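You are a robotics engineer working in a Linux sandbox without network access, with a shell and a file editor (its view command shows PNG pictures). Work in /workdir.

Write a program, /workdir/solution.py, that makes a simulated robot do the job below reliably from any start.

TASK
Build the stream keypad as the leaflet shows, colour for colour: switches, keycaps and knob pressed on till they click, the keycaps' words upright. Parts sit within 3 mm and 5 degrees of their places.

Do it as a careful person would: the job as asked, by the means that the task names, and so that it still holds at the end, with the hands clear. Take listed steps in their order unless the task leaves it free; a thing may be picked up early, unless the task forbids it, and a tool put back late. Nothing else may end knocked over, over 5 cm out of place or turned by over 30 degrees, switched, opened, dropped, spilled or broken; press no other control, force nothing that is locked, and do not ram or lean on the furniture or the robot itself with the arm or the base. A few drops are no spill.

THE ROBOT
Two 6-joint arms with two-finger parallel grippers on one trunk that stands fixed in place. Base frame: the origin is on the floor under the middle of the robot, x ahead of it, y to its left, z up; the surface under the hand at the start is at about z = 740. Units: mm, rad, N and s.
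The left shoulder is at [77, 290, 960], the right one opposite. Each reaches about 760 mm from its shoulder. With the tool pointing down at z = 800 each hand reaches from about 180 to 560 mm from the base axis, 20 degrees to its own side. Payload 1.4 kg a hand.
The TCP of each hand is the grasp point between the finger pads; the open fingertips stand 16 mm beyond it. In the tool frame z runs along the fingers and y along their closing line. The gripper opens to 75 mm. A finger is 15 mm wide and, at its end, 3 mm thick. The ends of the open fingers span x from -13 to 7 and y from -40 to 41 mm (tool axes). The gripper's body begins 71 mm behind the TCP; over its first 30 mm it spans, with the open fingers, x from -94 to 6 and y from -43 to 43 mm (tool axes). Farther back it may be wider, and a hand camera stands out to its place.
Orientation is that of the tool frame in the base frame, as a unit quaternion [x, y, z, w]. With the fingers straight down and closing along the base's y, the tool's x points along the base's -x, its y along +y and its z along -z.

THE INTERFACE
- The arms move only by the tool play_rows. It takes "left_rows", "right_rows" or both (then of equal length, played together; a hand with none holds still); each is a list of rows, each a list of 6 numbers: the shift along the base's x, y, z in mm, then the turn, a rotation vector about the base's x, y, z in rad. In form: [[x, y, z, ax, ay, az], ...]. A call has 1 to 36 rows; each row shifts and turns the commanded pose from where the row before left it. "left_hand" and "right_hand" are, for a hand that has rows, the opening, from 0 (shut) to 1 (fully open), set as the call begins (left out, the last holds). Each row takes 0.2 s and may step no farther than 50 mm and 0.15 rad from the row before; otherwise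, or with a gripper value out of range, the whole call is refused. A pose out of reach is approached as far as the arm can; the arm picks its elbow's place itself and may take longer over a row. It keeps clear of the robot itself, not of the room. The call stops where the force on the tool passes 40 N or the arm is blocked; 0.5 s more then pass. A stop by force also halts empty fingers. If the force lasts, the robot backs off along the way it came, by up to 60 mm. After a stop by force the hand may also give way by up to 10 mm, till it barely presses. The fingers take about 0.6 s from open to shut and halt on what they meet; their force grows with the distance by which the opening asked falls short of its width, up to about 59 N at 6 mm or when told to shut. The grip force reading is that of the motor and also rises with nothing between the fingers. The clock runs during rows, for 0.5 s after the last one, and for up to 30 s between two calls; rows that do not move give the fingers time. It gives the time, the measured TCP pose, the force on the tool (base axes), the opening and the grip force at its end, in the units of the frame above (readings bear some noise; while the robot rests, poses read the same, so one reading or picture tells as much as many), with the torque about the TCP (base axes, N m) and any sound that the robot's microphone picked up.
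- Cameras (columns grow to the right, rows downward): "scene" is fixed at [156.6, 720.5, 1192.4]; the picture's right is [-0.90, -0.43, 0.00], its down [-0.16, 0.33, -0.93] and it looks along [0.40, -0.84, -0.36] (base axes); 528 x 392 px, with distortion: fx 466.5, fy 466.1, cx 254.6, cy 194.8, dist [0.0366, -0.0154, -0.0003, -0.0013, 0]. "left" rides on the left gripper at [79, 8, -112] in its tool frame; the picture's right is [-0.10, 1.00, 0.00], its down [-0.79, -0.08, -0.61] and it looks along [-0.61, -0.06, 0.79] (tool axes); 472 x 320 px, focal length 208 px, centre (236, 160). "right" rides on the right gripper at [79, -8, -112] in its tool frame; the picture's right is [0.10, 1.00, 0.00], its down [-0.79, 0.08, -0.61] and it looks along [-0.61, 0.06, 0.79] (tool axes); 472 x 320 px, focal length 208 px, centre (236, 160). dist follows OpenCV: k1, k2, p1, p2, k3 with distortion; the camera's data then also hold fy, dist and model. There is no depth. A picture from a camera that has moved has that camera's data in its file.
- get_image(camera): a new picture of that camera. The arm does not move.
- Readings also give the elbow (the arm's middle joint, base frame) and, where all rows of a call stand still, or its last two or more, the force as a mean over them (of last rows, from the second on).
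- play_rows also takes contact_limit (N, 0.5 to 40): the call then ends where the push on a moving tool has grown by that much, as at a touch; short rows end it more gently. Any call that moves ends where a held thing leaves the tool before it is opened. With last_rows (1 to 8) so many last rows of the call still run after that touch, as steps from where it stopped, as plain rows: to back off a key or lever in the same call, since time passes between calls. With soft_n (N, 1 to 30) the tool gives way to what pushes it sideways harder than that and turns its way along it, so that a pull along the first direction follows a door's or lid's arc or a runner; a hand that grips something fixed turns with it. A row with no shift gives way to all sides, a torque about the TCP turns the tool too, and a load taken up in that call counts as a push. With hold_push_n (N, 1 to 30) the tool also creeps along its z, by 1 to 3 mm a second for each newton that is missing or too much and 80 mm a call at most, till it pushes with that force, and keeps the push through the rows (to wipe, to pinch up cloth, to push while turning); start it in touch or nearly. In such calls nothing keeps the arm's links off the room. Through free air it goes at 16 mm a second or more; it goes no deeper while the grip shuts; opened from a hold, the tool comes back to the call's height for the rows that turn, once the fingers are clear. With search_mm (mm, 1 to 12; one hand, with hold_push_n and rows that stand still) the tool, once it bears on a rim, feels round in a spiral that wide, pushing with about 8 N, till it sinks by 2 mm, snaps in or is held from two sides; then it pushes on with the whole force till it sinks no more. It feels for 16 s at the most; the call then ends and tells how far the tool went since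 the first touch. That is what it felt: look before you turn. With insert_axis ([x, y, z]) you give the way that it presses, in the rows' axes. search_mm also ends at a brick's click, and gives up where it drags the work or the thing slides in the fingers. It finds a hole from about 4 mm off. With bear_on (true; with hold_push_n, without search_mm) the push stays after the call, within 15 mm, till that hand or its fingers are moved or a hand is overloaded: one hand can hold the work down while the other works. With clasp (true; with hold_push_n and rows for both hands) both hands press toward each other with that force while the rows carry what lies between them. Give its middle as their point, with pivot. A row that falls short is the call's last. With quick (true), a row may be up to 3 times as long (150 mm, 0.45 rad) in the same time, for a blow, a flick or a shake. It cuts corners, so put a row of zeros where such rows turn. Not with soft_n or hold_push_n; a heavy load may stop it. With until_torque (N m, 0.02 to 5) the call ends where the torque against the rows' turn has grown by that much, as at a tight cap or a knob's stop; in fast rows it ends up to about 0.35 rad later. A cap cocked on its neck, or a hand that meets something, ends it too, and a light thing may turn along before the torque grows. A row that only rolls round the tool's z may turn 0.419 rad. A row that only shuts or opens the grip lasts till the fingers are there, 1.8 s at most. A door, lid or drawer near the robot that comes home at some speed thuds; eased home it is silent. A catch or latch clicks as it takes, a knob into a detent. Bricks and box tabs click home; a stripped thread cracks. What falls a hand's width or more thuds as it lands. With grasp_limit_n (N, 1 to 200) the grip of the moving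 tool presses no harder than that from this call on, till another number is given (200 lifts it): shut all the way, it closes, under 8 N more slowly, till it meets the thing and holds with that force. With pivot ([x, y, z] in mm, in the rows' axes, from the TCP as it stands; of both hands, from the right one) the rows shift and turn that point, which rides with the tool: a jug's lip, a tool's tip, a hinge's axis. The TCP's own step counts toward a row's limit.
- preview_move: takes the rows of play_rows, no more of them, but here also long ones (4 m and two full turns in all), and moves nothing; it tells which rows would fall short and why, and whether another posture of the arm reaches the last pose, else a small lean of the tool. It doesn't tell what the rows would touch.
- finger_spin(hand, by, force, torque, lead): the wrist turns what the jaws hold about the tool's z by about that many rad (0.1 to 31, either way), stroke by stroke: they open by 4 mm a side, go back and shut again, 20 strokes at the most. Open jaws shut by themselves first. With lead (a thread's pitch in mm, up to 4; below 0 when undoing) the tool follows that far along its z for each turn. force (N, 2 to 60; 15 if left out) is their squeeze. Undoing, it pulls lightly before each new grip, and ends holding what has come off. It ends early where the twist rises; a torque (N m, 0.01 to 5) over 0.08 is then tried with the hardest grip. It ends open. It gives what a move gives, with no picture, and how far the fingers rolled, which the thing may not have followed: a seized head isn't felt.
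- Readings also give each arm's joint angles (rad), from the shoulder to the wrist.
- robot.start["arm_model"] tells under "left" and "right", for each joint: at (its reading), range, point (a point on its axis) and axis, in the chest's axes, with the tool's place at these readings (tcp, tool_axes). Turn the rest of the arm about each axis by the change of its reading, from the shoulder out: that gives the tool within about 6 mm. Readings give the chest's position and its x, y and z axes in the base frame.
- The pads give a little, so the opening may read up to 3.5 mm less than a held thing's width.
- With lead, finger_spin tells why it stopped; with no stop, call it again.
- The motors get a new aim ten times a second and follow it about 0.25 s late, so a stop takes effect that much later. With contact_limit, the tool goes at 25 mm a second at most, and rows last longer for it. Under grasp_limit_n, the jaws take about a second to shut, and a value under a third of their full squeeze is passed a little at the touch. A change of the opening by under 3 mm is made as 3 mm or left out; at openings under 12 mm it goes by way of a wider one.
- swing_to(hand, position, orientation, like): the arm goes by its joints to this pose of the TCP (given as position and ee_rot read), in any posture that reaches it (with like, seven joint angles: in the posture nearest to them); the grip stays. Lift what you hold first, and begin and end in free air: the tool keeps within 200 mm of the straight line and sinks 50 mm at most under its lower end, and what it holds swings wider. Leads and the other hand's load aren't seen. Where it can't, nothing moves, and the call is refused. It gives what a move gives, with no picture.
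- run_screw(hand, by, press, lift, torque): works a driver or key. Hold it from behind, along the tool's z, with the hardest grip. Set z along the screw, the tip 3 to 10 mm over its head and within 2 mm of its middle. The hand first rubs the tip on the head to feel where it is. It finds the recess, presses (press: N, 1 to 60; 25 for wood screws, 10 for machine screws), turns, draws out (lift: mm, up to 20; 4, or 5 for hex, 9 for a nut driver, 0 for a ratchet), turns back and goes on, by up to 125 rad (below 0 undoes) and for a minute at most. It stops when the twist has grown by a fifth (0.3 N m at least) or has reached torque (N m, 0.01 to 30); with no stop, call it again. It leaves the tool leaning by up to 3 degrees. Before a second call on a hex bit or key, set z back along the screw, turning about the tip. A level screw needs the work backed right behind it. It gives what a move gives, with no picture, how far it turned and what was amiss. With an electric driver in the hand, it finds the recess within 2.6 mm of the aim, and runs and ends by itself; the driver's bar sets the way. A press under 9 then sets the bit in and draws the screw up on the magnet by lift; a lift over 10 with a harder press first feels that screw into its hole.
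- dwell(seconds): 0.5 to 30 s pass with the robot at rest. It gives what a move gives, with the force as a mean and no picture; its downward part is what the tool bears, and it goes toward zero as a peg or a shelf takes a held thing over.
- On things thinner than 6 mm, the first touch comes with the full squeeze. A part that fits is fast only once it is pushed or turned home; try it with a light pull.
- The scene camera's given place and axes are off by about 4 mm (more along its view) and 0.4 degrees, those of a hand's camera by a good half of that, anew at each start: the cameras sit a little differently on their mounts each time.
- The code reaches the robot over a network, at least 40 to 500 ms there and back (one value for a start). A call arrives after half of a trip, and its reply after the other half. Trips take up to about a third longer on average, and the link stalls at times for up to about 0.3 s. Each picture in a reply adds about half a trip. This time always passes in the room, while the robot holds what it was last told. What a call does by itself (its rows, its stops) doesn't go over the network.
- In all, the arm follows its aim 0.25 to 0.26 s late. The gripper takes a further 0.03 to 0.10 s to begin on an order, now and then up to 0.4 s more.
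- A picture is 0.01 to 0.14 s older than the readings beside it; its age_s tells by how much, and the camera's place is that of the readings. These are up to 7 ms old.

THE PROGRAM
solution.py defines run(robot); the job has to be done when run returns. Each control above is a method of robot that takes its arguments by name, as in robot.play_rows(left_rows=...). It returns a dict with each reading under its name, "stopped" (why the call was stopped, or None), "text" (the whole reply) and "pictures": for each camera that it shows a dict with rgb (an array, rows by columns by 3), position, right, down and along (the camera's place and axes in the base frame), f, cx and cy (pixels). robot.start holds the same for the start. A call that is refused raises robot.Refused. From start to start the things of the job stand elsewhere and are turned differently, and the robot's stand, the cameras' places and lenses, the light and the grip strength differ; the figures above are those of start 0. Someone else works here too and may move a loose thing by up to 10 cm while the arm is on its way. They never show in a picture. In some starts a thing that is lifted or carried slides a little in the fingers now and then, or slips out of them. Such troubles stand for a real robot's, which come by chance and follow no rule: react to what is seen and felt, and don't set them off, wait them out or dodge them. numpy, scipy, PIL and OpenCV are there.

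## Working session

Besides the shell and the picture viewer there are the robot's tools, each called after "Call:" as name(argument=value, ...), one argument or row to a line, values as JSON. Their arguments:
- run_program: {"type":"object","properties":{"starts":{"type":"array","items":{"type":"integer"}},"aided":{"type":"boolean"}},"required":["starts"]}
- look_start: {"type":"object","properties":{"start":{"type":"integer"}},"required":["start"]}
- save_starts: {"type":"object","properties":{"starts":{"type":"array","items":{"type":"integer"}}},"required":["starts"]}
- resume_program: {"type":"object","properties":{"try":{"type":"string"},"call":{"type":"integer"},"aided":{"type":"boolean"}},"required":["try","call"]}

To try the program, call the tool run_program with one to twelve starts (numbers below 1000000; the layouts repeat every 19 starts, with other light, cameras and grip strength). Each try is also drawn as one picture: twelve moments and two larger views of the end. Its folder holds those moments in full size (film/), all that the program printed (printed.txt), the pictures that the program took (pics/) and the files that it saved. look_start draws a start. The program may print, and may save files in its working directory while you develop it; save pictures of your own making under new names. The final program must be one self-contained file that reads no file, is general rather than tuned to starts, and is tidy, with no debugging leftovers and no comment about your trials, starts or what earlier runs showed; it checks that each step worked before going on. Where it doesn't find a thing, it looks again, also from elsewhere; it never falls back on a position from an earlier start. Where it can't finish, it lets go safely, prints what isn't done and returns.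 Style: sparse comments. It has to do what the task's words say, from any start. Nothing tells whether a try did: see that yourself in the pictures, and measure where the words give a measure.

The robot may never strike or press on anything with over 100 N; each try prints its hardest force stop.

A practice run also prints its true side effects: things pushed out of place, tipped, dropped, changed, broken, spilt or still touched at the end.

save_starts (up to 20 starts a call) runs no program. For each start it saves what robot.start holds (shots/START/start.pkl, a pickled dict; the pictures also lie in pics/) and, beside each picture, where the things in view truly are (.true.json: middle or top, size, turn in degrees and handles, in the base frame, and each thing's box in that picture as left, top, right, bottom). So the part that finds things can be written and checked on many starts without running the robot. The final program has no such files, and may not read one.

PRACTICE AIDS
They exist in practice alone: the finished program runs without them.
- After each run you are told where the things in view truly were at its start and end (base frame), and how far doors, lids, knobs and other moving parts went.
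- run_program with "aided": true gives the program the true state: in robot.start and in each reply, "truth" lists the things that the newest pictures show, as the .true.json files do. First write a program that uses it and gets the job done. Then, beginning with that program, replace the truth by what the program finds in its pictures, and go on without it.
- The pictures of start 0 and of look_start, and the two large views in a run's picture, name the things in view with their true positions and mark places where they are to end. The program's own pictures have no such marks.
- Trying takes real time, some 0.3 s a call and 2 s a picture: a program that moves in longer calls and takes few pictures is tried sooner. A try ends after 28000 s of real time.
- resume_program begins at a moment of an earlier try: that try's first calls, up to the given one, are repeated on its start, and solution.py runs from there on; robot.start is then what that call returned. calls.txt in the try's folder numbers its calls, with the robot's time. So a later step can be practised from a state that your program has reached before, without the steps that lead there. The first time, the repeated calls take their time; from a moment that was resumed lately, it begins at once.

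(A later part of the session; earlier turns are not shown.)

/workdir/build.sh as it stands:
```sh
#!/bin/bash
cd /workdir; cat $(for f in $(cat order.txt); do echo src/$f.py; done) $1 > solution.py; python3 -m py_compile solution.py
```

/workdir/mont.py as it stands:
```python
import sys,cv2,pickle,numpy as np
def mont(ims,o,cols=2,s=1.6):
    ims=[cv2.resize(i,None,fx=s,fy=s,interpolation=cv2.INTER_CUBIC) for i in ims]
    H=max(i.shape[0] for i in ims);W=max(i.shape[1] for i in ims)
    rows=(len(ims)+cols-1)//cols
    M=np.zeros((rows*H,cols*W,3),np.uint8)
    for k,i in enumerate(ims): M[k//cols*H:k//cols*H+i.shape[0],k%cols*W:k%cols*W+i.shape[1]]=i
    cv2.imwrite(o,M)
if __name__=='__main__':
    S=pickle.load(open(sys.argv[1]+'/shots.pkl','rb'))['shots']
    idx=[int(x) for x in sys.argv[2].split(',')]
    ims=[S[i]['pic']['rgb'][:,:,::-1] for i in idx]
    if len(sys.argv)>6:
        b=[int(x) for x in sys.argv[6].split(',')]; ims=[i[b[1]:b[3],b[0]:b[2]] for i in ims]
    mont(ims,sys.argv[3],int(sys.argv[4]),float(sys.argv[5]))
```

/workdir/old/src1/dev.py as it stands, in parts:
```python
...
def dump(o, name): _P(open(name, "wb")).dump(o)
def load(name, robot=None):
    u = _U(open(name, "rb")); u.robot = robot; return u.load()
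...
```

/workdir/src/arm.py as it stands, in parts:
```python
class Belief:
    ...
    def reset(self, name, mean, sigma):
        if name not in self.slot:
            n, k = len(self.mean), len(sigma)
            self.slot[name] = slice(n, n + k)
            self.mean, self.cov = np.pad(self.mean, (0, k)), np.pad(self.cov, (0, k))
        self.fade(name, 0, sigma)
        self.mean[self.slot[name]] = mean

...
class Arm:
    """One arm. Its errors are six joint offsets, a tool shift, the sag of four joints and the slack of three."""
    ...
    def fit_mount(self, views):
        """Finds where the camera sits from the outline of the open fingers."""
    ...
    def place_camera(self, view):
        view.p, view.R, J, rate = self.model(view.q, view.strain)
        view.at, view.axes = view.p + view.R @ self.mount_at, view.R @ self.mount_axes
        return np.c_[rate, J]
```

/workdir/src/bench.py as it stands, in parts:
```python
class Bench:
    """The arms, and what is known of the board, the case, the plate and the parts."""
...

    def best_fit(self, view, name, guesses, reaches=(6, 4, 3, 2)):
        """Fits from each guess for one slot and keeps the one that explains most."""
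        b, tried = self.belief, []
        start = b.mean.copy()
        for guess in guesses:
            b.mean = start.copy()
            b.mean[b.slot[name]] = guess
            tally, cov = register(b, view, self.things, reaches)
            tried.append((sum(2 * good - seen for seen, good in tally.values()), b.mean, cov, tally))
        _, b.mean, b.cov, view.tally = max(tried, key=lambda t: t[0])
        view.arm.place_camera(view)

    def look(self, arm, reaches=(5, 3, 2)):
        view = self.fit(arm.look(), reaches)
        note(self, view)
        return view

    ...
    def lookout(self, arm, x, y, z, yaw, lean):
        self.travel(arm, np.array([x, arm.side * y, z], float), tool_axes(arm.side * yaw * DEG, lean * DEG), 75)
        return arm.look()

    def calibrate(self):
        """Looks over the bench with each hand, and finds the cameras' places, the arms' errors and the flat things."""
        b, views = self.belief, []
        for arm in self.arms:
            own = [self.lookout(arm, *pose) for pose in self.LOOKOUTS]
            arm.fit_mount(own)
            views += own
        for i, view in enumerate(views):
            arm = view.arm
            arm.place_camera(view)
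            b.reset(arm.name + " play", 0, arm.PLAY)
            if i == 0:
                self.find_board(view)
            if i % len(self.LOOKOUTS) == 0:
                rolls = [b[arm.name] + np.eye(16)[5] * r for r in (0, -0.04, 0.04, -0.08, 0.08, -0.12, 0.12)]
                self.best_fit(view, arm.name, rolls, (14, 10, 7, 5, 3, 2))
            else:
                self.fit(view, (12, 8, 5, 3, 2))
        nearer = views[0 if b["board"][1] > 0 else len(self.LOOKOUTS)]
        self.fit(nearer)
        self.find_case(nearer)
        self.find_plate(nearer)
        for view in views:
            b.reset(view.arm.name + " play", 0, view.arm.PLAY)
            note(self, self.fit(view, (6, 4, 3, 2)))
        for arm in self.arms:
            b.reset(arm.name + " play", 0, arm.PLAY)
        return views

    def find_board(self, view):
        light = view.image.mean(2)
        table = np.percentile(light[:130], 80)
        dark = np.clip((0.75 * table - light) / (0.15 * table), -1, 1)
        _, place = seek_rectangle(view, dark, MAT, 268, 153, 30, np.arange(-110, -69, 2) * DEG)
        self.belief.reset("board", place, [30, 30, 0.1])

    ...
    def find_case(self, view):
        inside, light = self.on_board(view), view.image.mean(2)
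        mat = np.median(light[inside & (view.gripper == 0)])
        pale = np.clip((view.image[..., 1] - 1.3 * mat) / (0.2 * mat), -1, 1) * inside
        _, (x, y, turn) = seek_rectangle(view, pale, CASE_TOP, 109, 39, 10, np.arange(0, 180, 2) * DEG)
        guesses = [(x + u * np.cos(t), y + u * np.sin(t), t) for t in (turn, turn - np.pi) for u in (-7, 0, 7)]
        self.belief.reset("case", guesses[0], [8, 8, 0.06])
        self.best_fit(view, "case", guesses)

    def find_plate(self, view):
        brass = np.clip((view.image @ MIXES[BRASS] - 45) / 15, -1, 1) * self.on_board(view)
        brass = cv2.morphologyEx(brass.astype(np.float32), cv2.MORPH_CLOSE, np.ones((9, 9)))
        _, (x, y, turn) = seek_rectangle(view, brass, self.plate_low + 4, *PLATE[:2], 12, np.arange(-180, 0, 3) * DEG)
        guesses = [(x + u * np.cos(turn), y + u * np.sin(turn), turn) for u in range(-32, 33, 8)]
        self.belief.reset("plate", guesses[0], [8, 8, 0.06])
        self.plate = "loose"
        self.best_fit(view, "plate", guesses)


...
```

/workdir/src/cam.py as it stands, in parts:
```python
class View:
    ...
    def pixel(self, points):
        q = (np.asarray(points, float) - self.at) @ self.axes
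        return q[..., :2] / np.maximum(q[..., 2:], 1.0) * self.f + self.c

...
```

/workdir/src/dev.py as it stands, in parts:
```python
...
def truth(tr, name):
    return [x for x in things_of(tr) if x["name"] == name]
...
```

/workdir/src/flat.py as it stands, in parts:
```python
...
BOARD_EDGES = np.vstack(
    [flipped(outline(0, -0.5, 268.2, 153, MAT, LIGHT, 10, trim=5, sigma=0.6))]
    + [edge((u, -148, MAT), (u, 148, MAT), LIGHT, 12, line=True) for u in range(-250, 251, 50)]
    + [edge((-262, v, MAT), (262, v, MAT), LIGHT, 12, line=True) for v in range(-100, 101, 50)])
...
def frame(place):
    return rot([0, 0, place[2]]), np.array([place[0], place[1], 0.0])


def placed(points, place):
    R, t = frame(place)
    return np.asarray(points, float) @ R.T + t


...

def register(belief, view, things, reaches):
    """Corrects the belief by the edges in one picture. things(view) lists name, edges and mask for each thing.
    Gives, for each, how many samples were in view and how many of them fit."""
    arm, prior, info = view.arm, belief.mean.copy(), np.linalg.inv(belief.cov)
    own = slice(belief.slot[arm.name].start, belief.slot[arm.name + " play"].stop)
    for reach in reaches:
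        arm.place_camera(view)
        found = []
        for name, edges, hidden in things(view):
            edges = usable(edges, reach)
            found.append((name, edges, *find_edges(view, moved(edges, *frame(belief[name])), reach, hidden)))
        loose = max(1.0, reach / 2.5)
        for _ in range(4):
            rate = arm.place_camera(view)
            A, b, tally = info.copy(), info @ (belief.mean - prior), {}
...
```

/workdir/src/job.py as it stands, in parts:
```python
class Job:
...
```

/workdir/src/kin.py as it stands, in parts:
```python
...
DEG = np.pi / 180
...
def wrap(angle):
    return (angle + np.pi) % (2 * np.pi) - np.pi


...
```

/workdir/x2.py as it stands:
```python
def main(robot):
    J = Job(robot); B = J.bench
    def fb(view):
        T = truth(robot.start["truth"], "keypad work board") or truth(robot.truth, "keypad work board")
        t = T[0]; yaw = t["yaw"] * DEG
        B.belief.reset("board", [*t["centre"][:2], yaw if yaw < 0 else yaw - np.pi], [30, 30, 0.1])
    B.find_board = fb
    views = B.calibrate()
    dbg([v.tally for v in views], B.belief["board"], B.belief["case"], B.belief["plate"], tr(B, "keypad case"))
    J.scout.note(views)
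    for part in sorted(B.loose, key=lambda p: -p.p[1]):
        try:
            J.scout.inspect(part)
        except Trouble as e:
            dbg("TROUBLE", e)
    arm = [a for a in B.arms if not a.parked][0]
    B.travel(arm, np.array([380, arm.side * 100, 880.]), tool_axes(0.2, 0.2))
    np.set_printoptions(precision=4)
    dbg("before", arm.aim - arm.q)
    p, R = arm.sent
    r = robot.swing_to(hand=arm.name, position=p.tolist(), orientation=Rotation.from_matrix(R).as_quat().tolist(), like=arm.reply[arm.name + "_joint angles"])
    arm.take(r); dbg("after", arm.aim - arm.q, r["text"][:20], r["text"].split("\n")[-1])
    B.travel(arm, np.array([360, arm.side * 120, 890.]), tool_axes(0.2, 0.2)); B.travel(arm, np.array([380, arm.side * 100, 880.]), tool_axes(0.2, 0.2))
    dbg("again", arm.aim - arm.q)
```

```bash
cd /workdir && ls runs/040_start6 runs/040_start6/pics | head -20; cat runs/040_start6/pics/004_left.json 2>/dev/null | head -c 600; cat > replay.py <<'E'
from lib2 import *
class Replay:
    Refused=KeyError
    def __init__(s,run,noise=None):
        s.d=glob.glob(f'/workdir/runs/{run}')[0]; D=pickle.load(open(s.d+'/log.pkl','rb')); s.log=D['log']; s.M=D['metas']; s.n=0; s.metas=[]; s.truth=[]; s.known={}
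        s.fs=[f for f in sorted(glob.glob(s.d+'/pics/*.png'),key=lambda f:int(f.split('/')[-1].split('_')[0])) if not f.split('/')[-1].startswith('000')]
        s.k=0; num=int(run.split('start')[1])
        s.start=pickle.load(open(s.d+'/start.pkl' if os.path.exists(s.d+'/start.pkl') else f'/workdir/shots/{num}/start.pkl','rb'))
    def call(s,name):
        n,kw,r=s.log[s.n]; s.n+=1; assert n==name,(n,name,s.n); return dict(r)
    def play_rows(s,**kw): return s.call('play_rows')
    def get_image(s,camera):
        r=s.call('get_image'); f=s.fs[s.k]; s.k+=1
        pic=dict(s.start['pictures'][camera]); pic['rgb']=cv2.imread(f)[:,:,::-1].copy(); r['pictures']={camera:pic}; return r
def note(B,v): pass
Arm.look=_look
def lookouts(run):
    r=Replay(run); B=Bench(r); views=[]
    for arm in B.arms:
        own=[B.lookout(arm,*pose) for pose in B.LOOKOUTS]; arm.fit_mount(own); views+=own
    return B,views
E
python3 - <<'E'
import sys; sys.path.insert(0,'/workdir')
from replay import *
ims=[]
for run,i in (('040_start6',5),('040_start12',0),('040_start12',3),('040_start6',8)):
    B,V=lookouts(run); v=V[i]; v.arm.place_camera(v)
    t=truth(B.robot.M[0]['truth'],'keypad work board')[0]
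    im=cv2.resize(v.rgb[:,:,::-1],None,fx=1.5,fy=1.5)
    for p in v.pixel(placed(BOARD_EDGES[:160,:3],[*t['centre'][:2],t['yaw']*DEG])): cv2.circle(im,tuple(int(x) for x in p.clip(-99,999)*1.5),1,(255,0,255),-1)
    ims.append(im[:400])
mont(ims,'v/a.png',2,1)
E
```

```text
runs/040_start6:
calls.txt
film
film.png
log.pkl
out.txt
pics
printed.txt
solution.py

runs/040_start6/pics:
000_left.json
000_left.png
000_right.json
000_right.png
000_scene.json
000_scene.png
004_left.json
004_left.png
006_left.json
{"position": [327.2, 153.7, 1010.9], "right": [0.2677, 0.9628, 0.0385], "down": [0.4828, -0.1686, 0.8593], "along": [0.8339, -0.2115, -0.5099], "f": 207.5, "cx": 236.0, "cy": 160.0, "age_s": 0.045}Traceback (most recent call last):
  File "<stdin>", line 2, in <module>
  File "/workdir/replay.py", line 16, in <module>
    Arm.look=_look
             ^^^^^
NameError: name '_look' is not defined. Did you mean: 'look2'?
```

View /workdir/v/a.png

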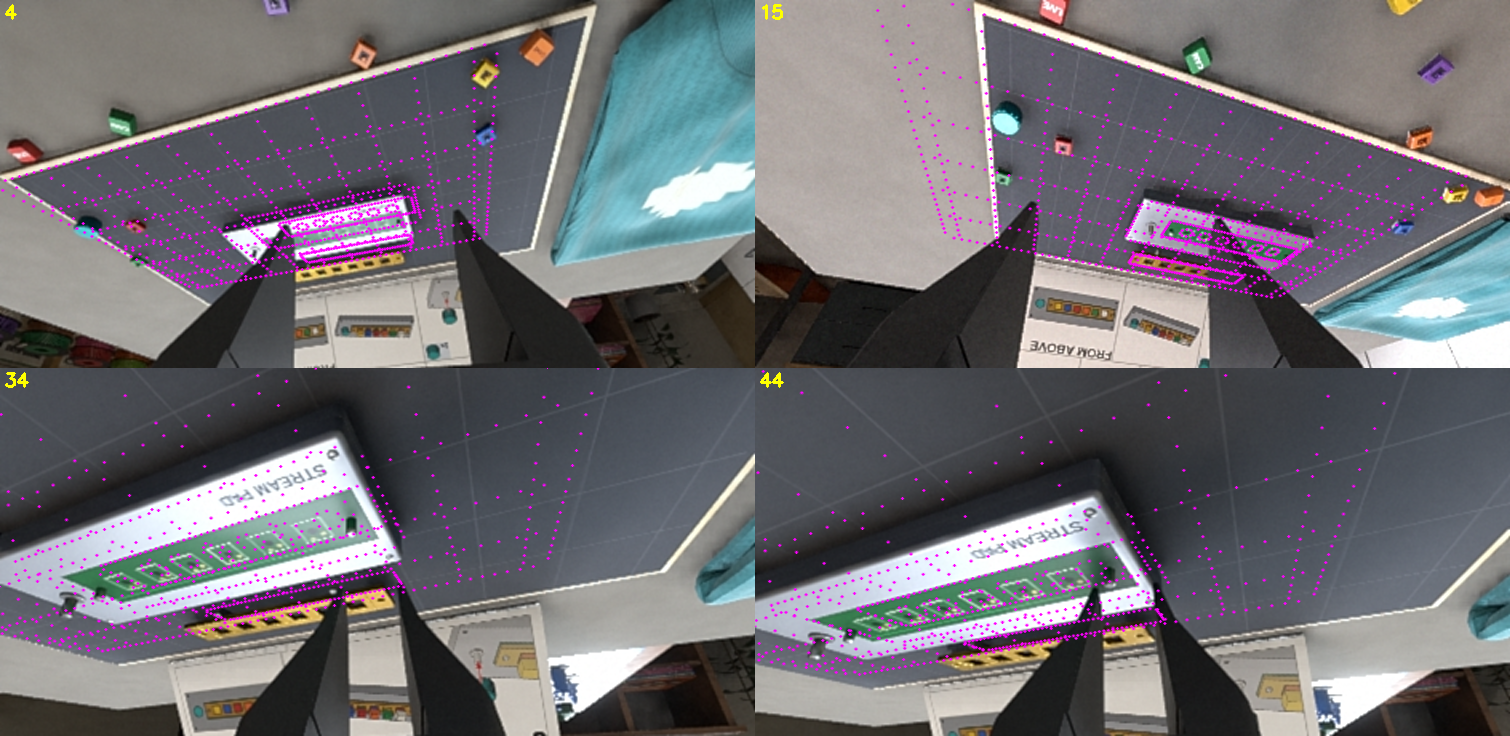

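```bash
cd /workdir && sed -i 's/^Arm.look=_look/import lib2; Arm.look=lib2._look; lib2.note=note/' replay.py && python3 - <<'E'
import sys; sys.path.insert(0,'/workdir')
from replay import *
ims=[]
for run,i in (('040_start6',5),('040_start12',0),('040_start12',3),('040_start6',8)):
    B,V=lookouts(run); v=V[i]; v.arm.place_camera(v)
    t=truth(B.robot.M[0]['truth'],'keypad work board')[0]
    im=cv2.resize(v.rgb[:,:,::-1],None,fx=1.5,fy=1.5)
    for p in v.pixel(placed(BOARD_EDGES[:160,:3],[*t['centre'][:2],t['yaw']*DEG])): cv2.circle(im,tuple(int(x) for x in p.clip(-99,999)*1.5),1,(255,0,255),-1)
    ims.append(im[:400])
mont(ims,'v/a.png',2,1)
E
```

```text
(no output)
```

View /workdir/v/a.png

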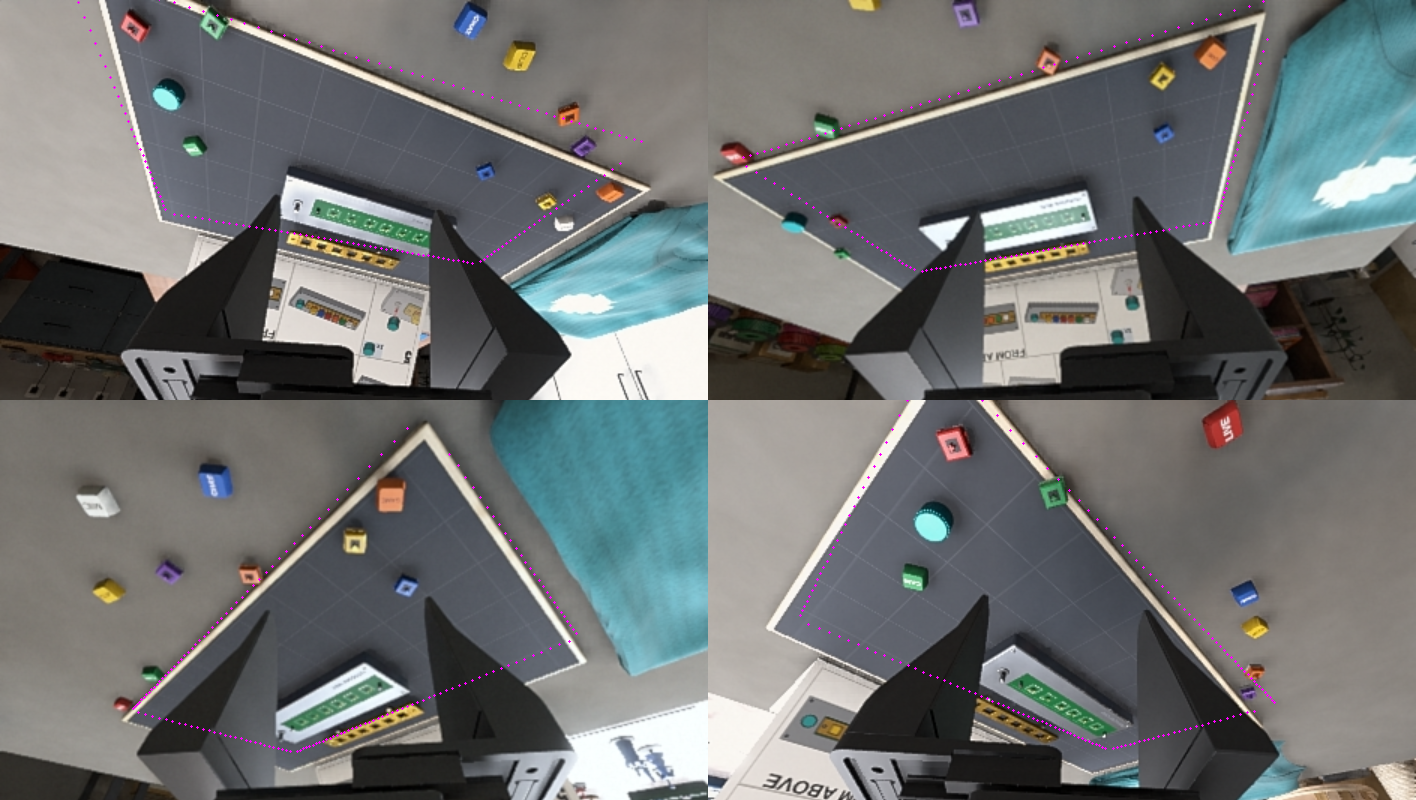

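```bash
cd /workdir && python3 - <<'E'
s=open('src/flat.py').read()
s=s.replace('''def register(belief, view, things, reaches):''','''def register(belief, view, things, reaches, offset=0):''')
s=s.replace('''    own = slice(belief.slot[arm.name].start, belief.slot[arm.name + " play"].stop)
''','''    own = slice(belief.slot[arm.name].start, belief.slot[arm.name + " play"].stop)
    belief.mean = prior + offset
''')
open('src/flat.py','w').write(s)
s=open('src/bench.py').read()
a=s.index('    def best_fit('); b=s.index('    def look(self, arm')
s=s[:a]+'''    def best_fit(self, view, trials, reaches, enough=1.0):
        """Fits from each pair of prior and offset, till that share of the edges fits, and keeps what explains most."""
        b, tried = self.belief, []
        for prior, offset in trials:
            b.mean = prior
            tally, cov = register(b, view, self.things, reaches, offset)
            seen, good = np.sum(list(tally.values()), 0)
            tried.append((2 * good - seen, b.mean, cov, tally))
            if good >= enough * seen:
                break
        _, b.mean, b.cov, view.tally = max(tried, key=lambda t: t[0])
        view.arm.place_camera(view)

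    def fit_anew(self, view, tries=60, reaches=(26, 16, 10, 6, 4, 3, 2)):
        """Fits a picture that may be far off, from random draws of the belief."""
        mean, root = self.belief.mean, np.linalg.cholesky(self.belief.cov)
        draws = np.random.default_rng(0).normal(size=(tries, len(mean))) @ root.T
        self.best_fit(view, [(mean, draw * min(k / 5, 1.5)) for k, draw in enumerate(draws)], reaches, 0.72)

    def fit_thing(self, view, name, guesses):
        trials = []
        for guess in guesses:
            self.belief.reset(name, guess, [8, 8, 0.06])
            trials.append((self.belief.mean.copy(), 0))
        self.best_fit(view, trials, (6, 4, 3, 2))

'''+s[b:]
s=s.replace('''            if i % len(self.LOOKOUTS) == 0:
                rolls = [b[arm.name] + np.eye(16)[5] * r for r in (0, -0.04, 0.04, -0.08, 0.08, -0.12, 0.12)]
                self.best_fit(view, arm.name, rolls, (14, 10, 7, 5, 3, 2))
            else:
''','''            if i % len(self.LOOKOUTS) == 0:
                self.fit_anew(view, 200)
            else:
''')
s=s.replace('''        self.belief.reset("case", guesses[0], [8, 8, 0.06])
        self.best_fit(view, "case", guesses)''','''        self.fit_thing(view, "case", guesses)''')
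s=s.replace('''        self.belief.reset("plate", guesses[0], [8, 8, 0.06])
        self.plate = "loose"
        self.best_fit(view, "plate", guesses)''','''        self.plate = "loose"
        self.fit_thing(view, "plate", guesses)''')
s=s.replace('self.belief.reset("board", place, [30, 30, 0.1])','self.belief.reset("board", place, [40, 50, 0.1])')
open('src/bench.py','w').write(s)
E
cat > t5.py <<'E'
from replay import *
import lib2
cnt=[0]; _reg=lib2.register
def reg(*a,**k): cnt[0]+=1; return _reg(*a,**k)
lib2.register=reg
extra=float(sys.argv[2]); reps=int(sys.argv[3])
for s in sys.argv[1].split(','):
  for rep in range(reps):
    r=Replay(s if '_' in s else '040_start'+s); B=Bench(r); rng=np.random.default_rng(rep)
    lk=B.lookout; off={a.name:rng.normal(size=6)*Arm.ERRORS[:6]*extra for a in B.arms}
    def lookout(arm,*a):
        v=lk(arm,*a); v.q=v.q+off[arm.name]; return v
    B.lookout=lookout; cnt[0]=0; t=time.time()
    V=B.calibrate(); T=r.M[0]['truth']; g=lambda n:np.array([*truth(T,n)[0]['centre'][:2],truth(T,n)[0]['yaw']*DEG])
    rel=lambda a,b:np.r_[(np.r_[a[:2]-b[:2],0]@frame(b)[0])[:2],wrap(a[2]-b[2])/DEG]
    sh=lambda n:np.sum([v.tally[n] for v in V],0)
    print(s,cnt[0],'%.1fs'%(time.time()-t),' '.join('%.2f'%(sh(n)[1]/sh(n)[0]) for n in ('board','case','plate')),'min %.2f'%min(v.tally['board'][1]/v.tally['board'][0] for v in V if v.tally['board'][0]>40),
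      rel(B.belief['case'],B.belief['board'])-rel(g('keypad case'),g('keypad work board')),rel(B.belief['plate'],B.belief['board'])-rel(g('switch plate'),g('keypad work board')), np.round(np.r_[B.belief['left'][:6],B.belief['right'][:6]]*100).astype(int) if extra==0 else '')
E
python3 t5.py 0,1,2,3,5,6,7,8,9,10,11,12,039_start12,039_start4 0 1
```

```text
0 36 3.7s 0.97 0.93 0.99 min 0.90 [0.1 0.3 0.1] [ 0.1  1.4 -0.2] [ 0 -1  0  0 -3  0 -1  1 -1  4  1 -2]
1 36 3.8s 0.92 0.89 1.00 min 0.83 [ 0.1  0.4 -0.1] [0.1 1.4 0.6] [-1  0  0  2  1 -7  1  0 -1  0  0 -3]
2 36 3.6s 0.94 0.96 0.97 min 0.92 [ 0.4  0.3 -0.1] [ 0.6  1.8 -0. ] [-1  1 -2  0 -3 -3  1  0 -1  0  2 -1]
3 36 3.5s 0.94 0.85 0.96 min 0.90 [0.3 0.4 0.1] [ 0.8  2.2 -0.1] [-2  1 -2  1 -2  1  0  0 -1 -1 -3 -5]
5 36 3.9s 0.96 0.95 0.99 min 0.92 [0.1 0.3 0. ] [ 0.1  1.2 -0.2] [ 2  0  0 -2  3  0  0  1 -1  3  4  0]
6 36 3.7s 0.94 0.83 0.99 min 0.86 [ 0.4  0.3 -0.1] [-0.4  1.2 -0.1] [ 2 -1  0  0  0 -5 -1  1 -2  6  1 -8]
7 36 3.9s 0.96 0.86 0.99 min 0.95 [ 0.3  0.3 -0.2] [-0.3  1.6 -0.1] [ 1 -1  0 -3  1 -2  0  1 -1  1  3 -1]
8 57 4.6s 0.79 0.59 0.73 min 0.35 [ 0.3 50.4  0. ] [ 1.  52.5 -0. ] [-7 -2 -2 -8  0  9  6 -1  0 -5  1  1]
9 36 3.6s 0.95 0.93 0.99 min 0.91 [ 0.2  0.2 -0. ] [-0.3  1.5 -0.2] [ 3  0 -1 -3  1  1 -3  1  0  2 -1 -8]
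10 36 3.6s 0.96 0.93 1.00 min 0.92 [ 0.3  0.1 -0. ] [0.1 1.2 0.1] [-2  0  0 -1  0 -1  1  0  0 -5  0  5]
11 36 3.8s 0.95 0.78 0.99 min 0.89 [-0.6  0.9  0.2] [0.1 1.8 0.5] [ 4  0 -2 -1  4 -6 -2  2 -1  6  2  1]
12 37 3.7s 0.95 0.92 1.00 min 0.92 [ 0.3  0.1 -0.1] [0.5 1.2 0.2] [-1  2 -2  6  1  2  1  1 -1  2  0 -2]
039_start12 38 3.8s 0.95 0.90 1.00 min 0.94 [ 0.3  0.2 -0. ] [0.2 1.4 0.1] [-1  1 -1  5  1  2  1  1 -1  2  0 -2]
039_start4 36 3.9s 0.95 0.95 0.96 min 0.91 [ 0.2  0.2 -0. ] [ 0.9  1.7 -0.2] [ 3 -1  0 -5  5  0 -2  1 -1  1 -2  9]
```

```bash
cd /workdir && sed -i 's/reaches, 0.72)/reaches, 0.87)/' src/bench.py && (python3 t5.py 0,1,2,3,5,6,7 0.8 3 > /tmp/a.txt & python3 t5.py 8,9,10,11,12,039_start12,039_start4 0.8 3 > /tmp/b.txt; wait; cat /tmp/a.txt /tmp/b.txt | cut -c1-100)
```

```text
Still running in the background as job /tmp/bash_jobs.1000/d8a2c6d997b3 (pid 5915).
```

```bash
cat /tmp/a.txt /tmp/b.txt | cut -c1-100; top -bn1 | head -12
```

```text
top - 20:42:40 up  4:21,  0 users,  load average: 4.08, 3.58, 2.08
Tasks: 84 total, 3 running, 81 sleep, 0 d-sleep, 0 stopped, 0 zombie
%Cpu(s): 97.7 us,  0.0 sy,  0.0 ni,  0.0 id,  0.0 wa,  0.0 hi,  0.0 si,  2.3 st 
MiB Mem :   3984.7 total,   3271.5 free,    578.3 used,    359.0 buff/cache     
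MiB Swap:      0.0 total,      0.0 free,      0.0 used.   3406.4 avail Mem 

  PID USER      PR  NI    VIRT    RES    SHR S  %CPU  %MEM     TIME+ COMMAND
 5919 agent     20   0  637580 173108  58804 R 101.1   4.2   9:25.03 python3.13
 5920 agent     20   0  637088 172668  58840 R  91.5   4.2   9:26.16 python3.13
 5945 agent     20   0    8484   5580   3320 R   4.8   0.1   0:00.01 top
    1 root      10 -10   66004  13824  10052 S   0.0   0.3   0:58.38 process_a+
    2 root      20   0       0      0      0 S   0.0   0.0   0:00.01 kthreadd
```

```bash
kill -- -$(cat /tmp/bash_jobs.1000/d8a2c6d997b3/pid); cd /workdir; sed -i '1i import os; os.environ["OMP_NUM_THREADS"]=os.environ["OPENBLAS_NUM_THREADS"]="1"' lib2.py; (timeout 400 python3 -u t5.py 0,1,2,3,5,6,7 0.8 2 > /tmp/a.txt & timeout 400 python3 -u t5.py 8,9,10,11,12,039_start12,039_start4 0.8 2 > /tmp/b.txt; wait; cat /tmp/a.txt /tmp/b.txt | cut -c1-100)
```

```text
0 434 25.0s 0.97 0.93 0.99 min 0.90 [0.1 0.3 0.1] [ 0.1  1.4 -0.2] 
0 434 23.6s 0.97 0.93 0.99 min 0.90 [0.1 0.3 0.1] [ 0.1  1.4 -0.2] 
1 421 23.1s 0.92 0.89 1.00 min 0.83 [ 0.1  0.4 -0.1] [0.1 1.4 0.6] 
1 434 24.1s 0.92 0.89 1.00 min 0.83 [ 0.1  0.4 -0.1] [0.1 1.5 0.5] 
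2 434 24.6s 0.94 0.96 0.97 min 0.92 [ 0.4  0.3 -0.1] [ 0.6  1.8 -0. ] 
2 434 24.8s 0.94 0.96 0.97 min 0.92 [ 0.4  0.3 -0.1] [ 0.6  1.8 -0. ] 
3 434 23.9s 0.94 0.85 0.95 min 0.90 [0.3 0.4 0.1] [ 0.8  2.2 -0.1] 
3 434 23.5s 0.94 0.85 0.95 min 0.90 [0.3 0.4 0.1] [ 0.8  2.2 -0.1] 
5 434 23.5s 0.96 0.95 0.99 min 0.92 [0.1 0.3 0. ] [ 0.1  1.2 -0.2] 
5 434 24.5s 0.96 0.95 0.99 min 0.93 [0.1 0.3 0. ] [ 0.1  1.2 -0.2] 
6 434 24.0s 0.94 0.83 0.99 min 0.86 [ 0.4  0.3 -0.1] [-0.4  1.2 -0.1] 
6 434 25.1s 0.94 0.83 0.99 min 0.88 [ 0.4  0.3 -0.1] [-0.4  1.2 -0.1] 
7 235 14.3s 0.96 0.86 0.99 min 0.95 [ 0.3  0.3 -0.2] [-0.3  1.6 -0.1] 
7 235 13.9s 0.96 0.86 0.99 min 0.95 [ 0.3  0.3 -0.2] [-0.3  1.6 -0. ] 
8 434 24.8s 0.95 0.91 0.99 min 0.90 [ 0.3  0.3 -0. ] [ 0.6  1.8 -0.1] 
8 434 23.1s 0.95 0.91 0.99 min 0.90 [ 0.3  0.3 -0. ] [ 0.6  1.8 -0.1] 
9 434 23.4s 0.95 0.93 0.99 min 0.91 [ 0.2  0.2 -0. ] [-0.3  1.5 -0.2] 
9 434 24.3s 0.95 0.93 0.99 min 0.91 [ 0.2  0.2 -0. ] [-0.3  1.5 -0.2] 
10 434 24.4s 0.96 0.93 1.00 min 0.92 [ 0.3  0.1 -0. ] [0.1 1.2 0.1] 
10 434 23.6s 0.96 0.93 1.00 min 0.92 [ 0.3  0.1 -0. ] [0.1 1.2 0.1] 
11 434 24.4s 0.95 0.78 0.99 min 0.89 [-0.6  0.9  0.2] [0.1 1.8 0.5] 
11 300 16.8s 0.95 0.78 0.99 min 0.87 [-0.6  1.   0.2] [0.2 2.  0.5] 
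12 434 22.2s 0.95 0.91 1.00 min 0.92 [ 0.3  0.1 -0.1] [0.5 1.2 0.2] 
12 434 24.0s 0.95 0.92 1.00 min 0.92 [ 0.3  0.1 -0.1] [0.5 1.2 0.1] 
039_start12 434 24.1s 0.95 0.90 1.00 min 0.94 [ 0.3  0.2 -0. ] [0.2 1.4 0.1] 
039_start12 434 24.4s 0.95 0.90 1.00 min 0.94 [ 0.3  0.2 -0. ] [0.2 1.4 0.1] 
039_start4 434 24.2s 0.95 0.95 0.95 min 0.67 [ 0.2  0.2 -0. ] [ 0.9  1.7 -0.1] 
039_start4 434 23.9s 0.95 0.95 0.96 min 0.91 [ 0.2  0.2 -0. ] [ 0.9  1.7 -0.2] 
```

```bash
cd /workdir && python3 - <<'E'
s=open('src/bench.py').read()
s=s.replace('''    def best_fit(self, view, trials, reaches, enough=1.0):
        """Fits from each pair of prior and offset, till that share of the edges fits, and keeps what explains most."""''','''    def best_fit(self, view, trials, reaches):
        """Fits from each pair of prior and offset, and keeps what explains most."""''')
s=s.replace('''            seen, good = np.sum(list(tally.values()), 0)
            tried.append((2 * good - seen, b.mean, cov, tally))
            if good >= enough * seen:
                break
''','''            tried.append((sum(2 * good - seen for seen, good in tally.values()), b.mean, cov, tally))
''')
s=s.replace(', reaches, 0.87)',', reaches)').replace('self.fit_anew(view, 200)','self.fit_anew(view)').replace('tries=60','tries=40')
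open('src/bench.py','w').write(s)
s=open('x2.py').read()
a=s.index('    def fb'); b=s.index('    views =')
s=s[:a]+s[b:s.index('    arm = [a for')]
s=s.replace('J = Job(robot);','pickle.dump(robot.start, open("start.pkl", "wb")); J = Job(robot);')
open('x2.py','w').write(s)
E
./build.sh x2.py
```

```text
(no output)
```

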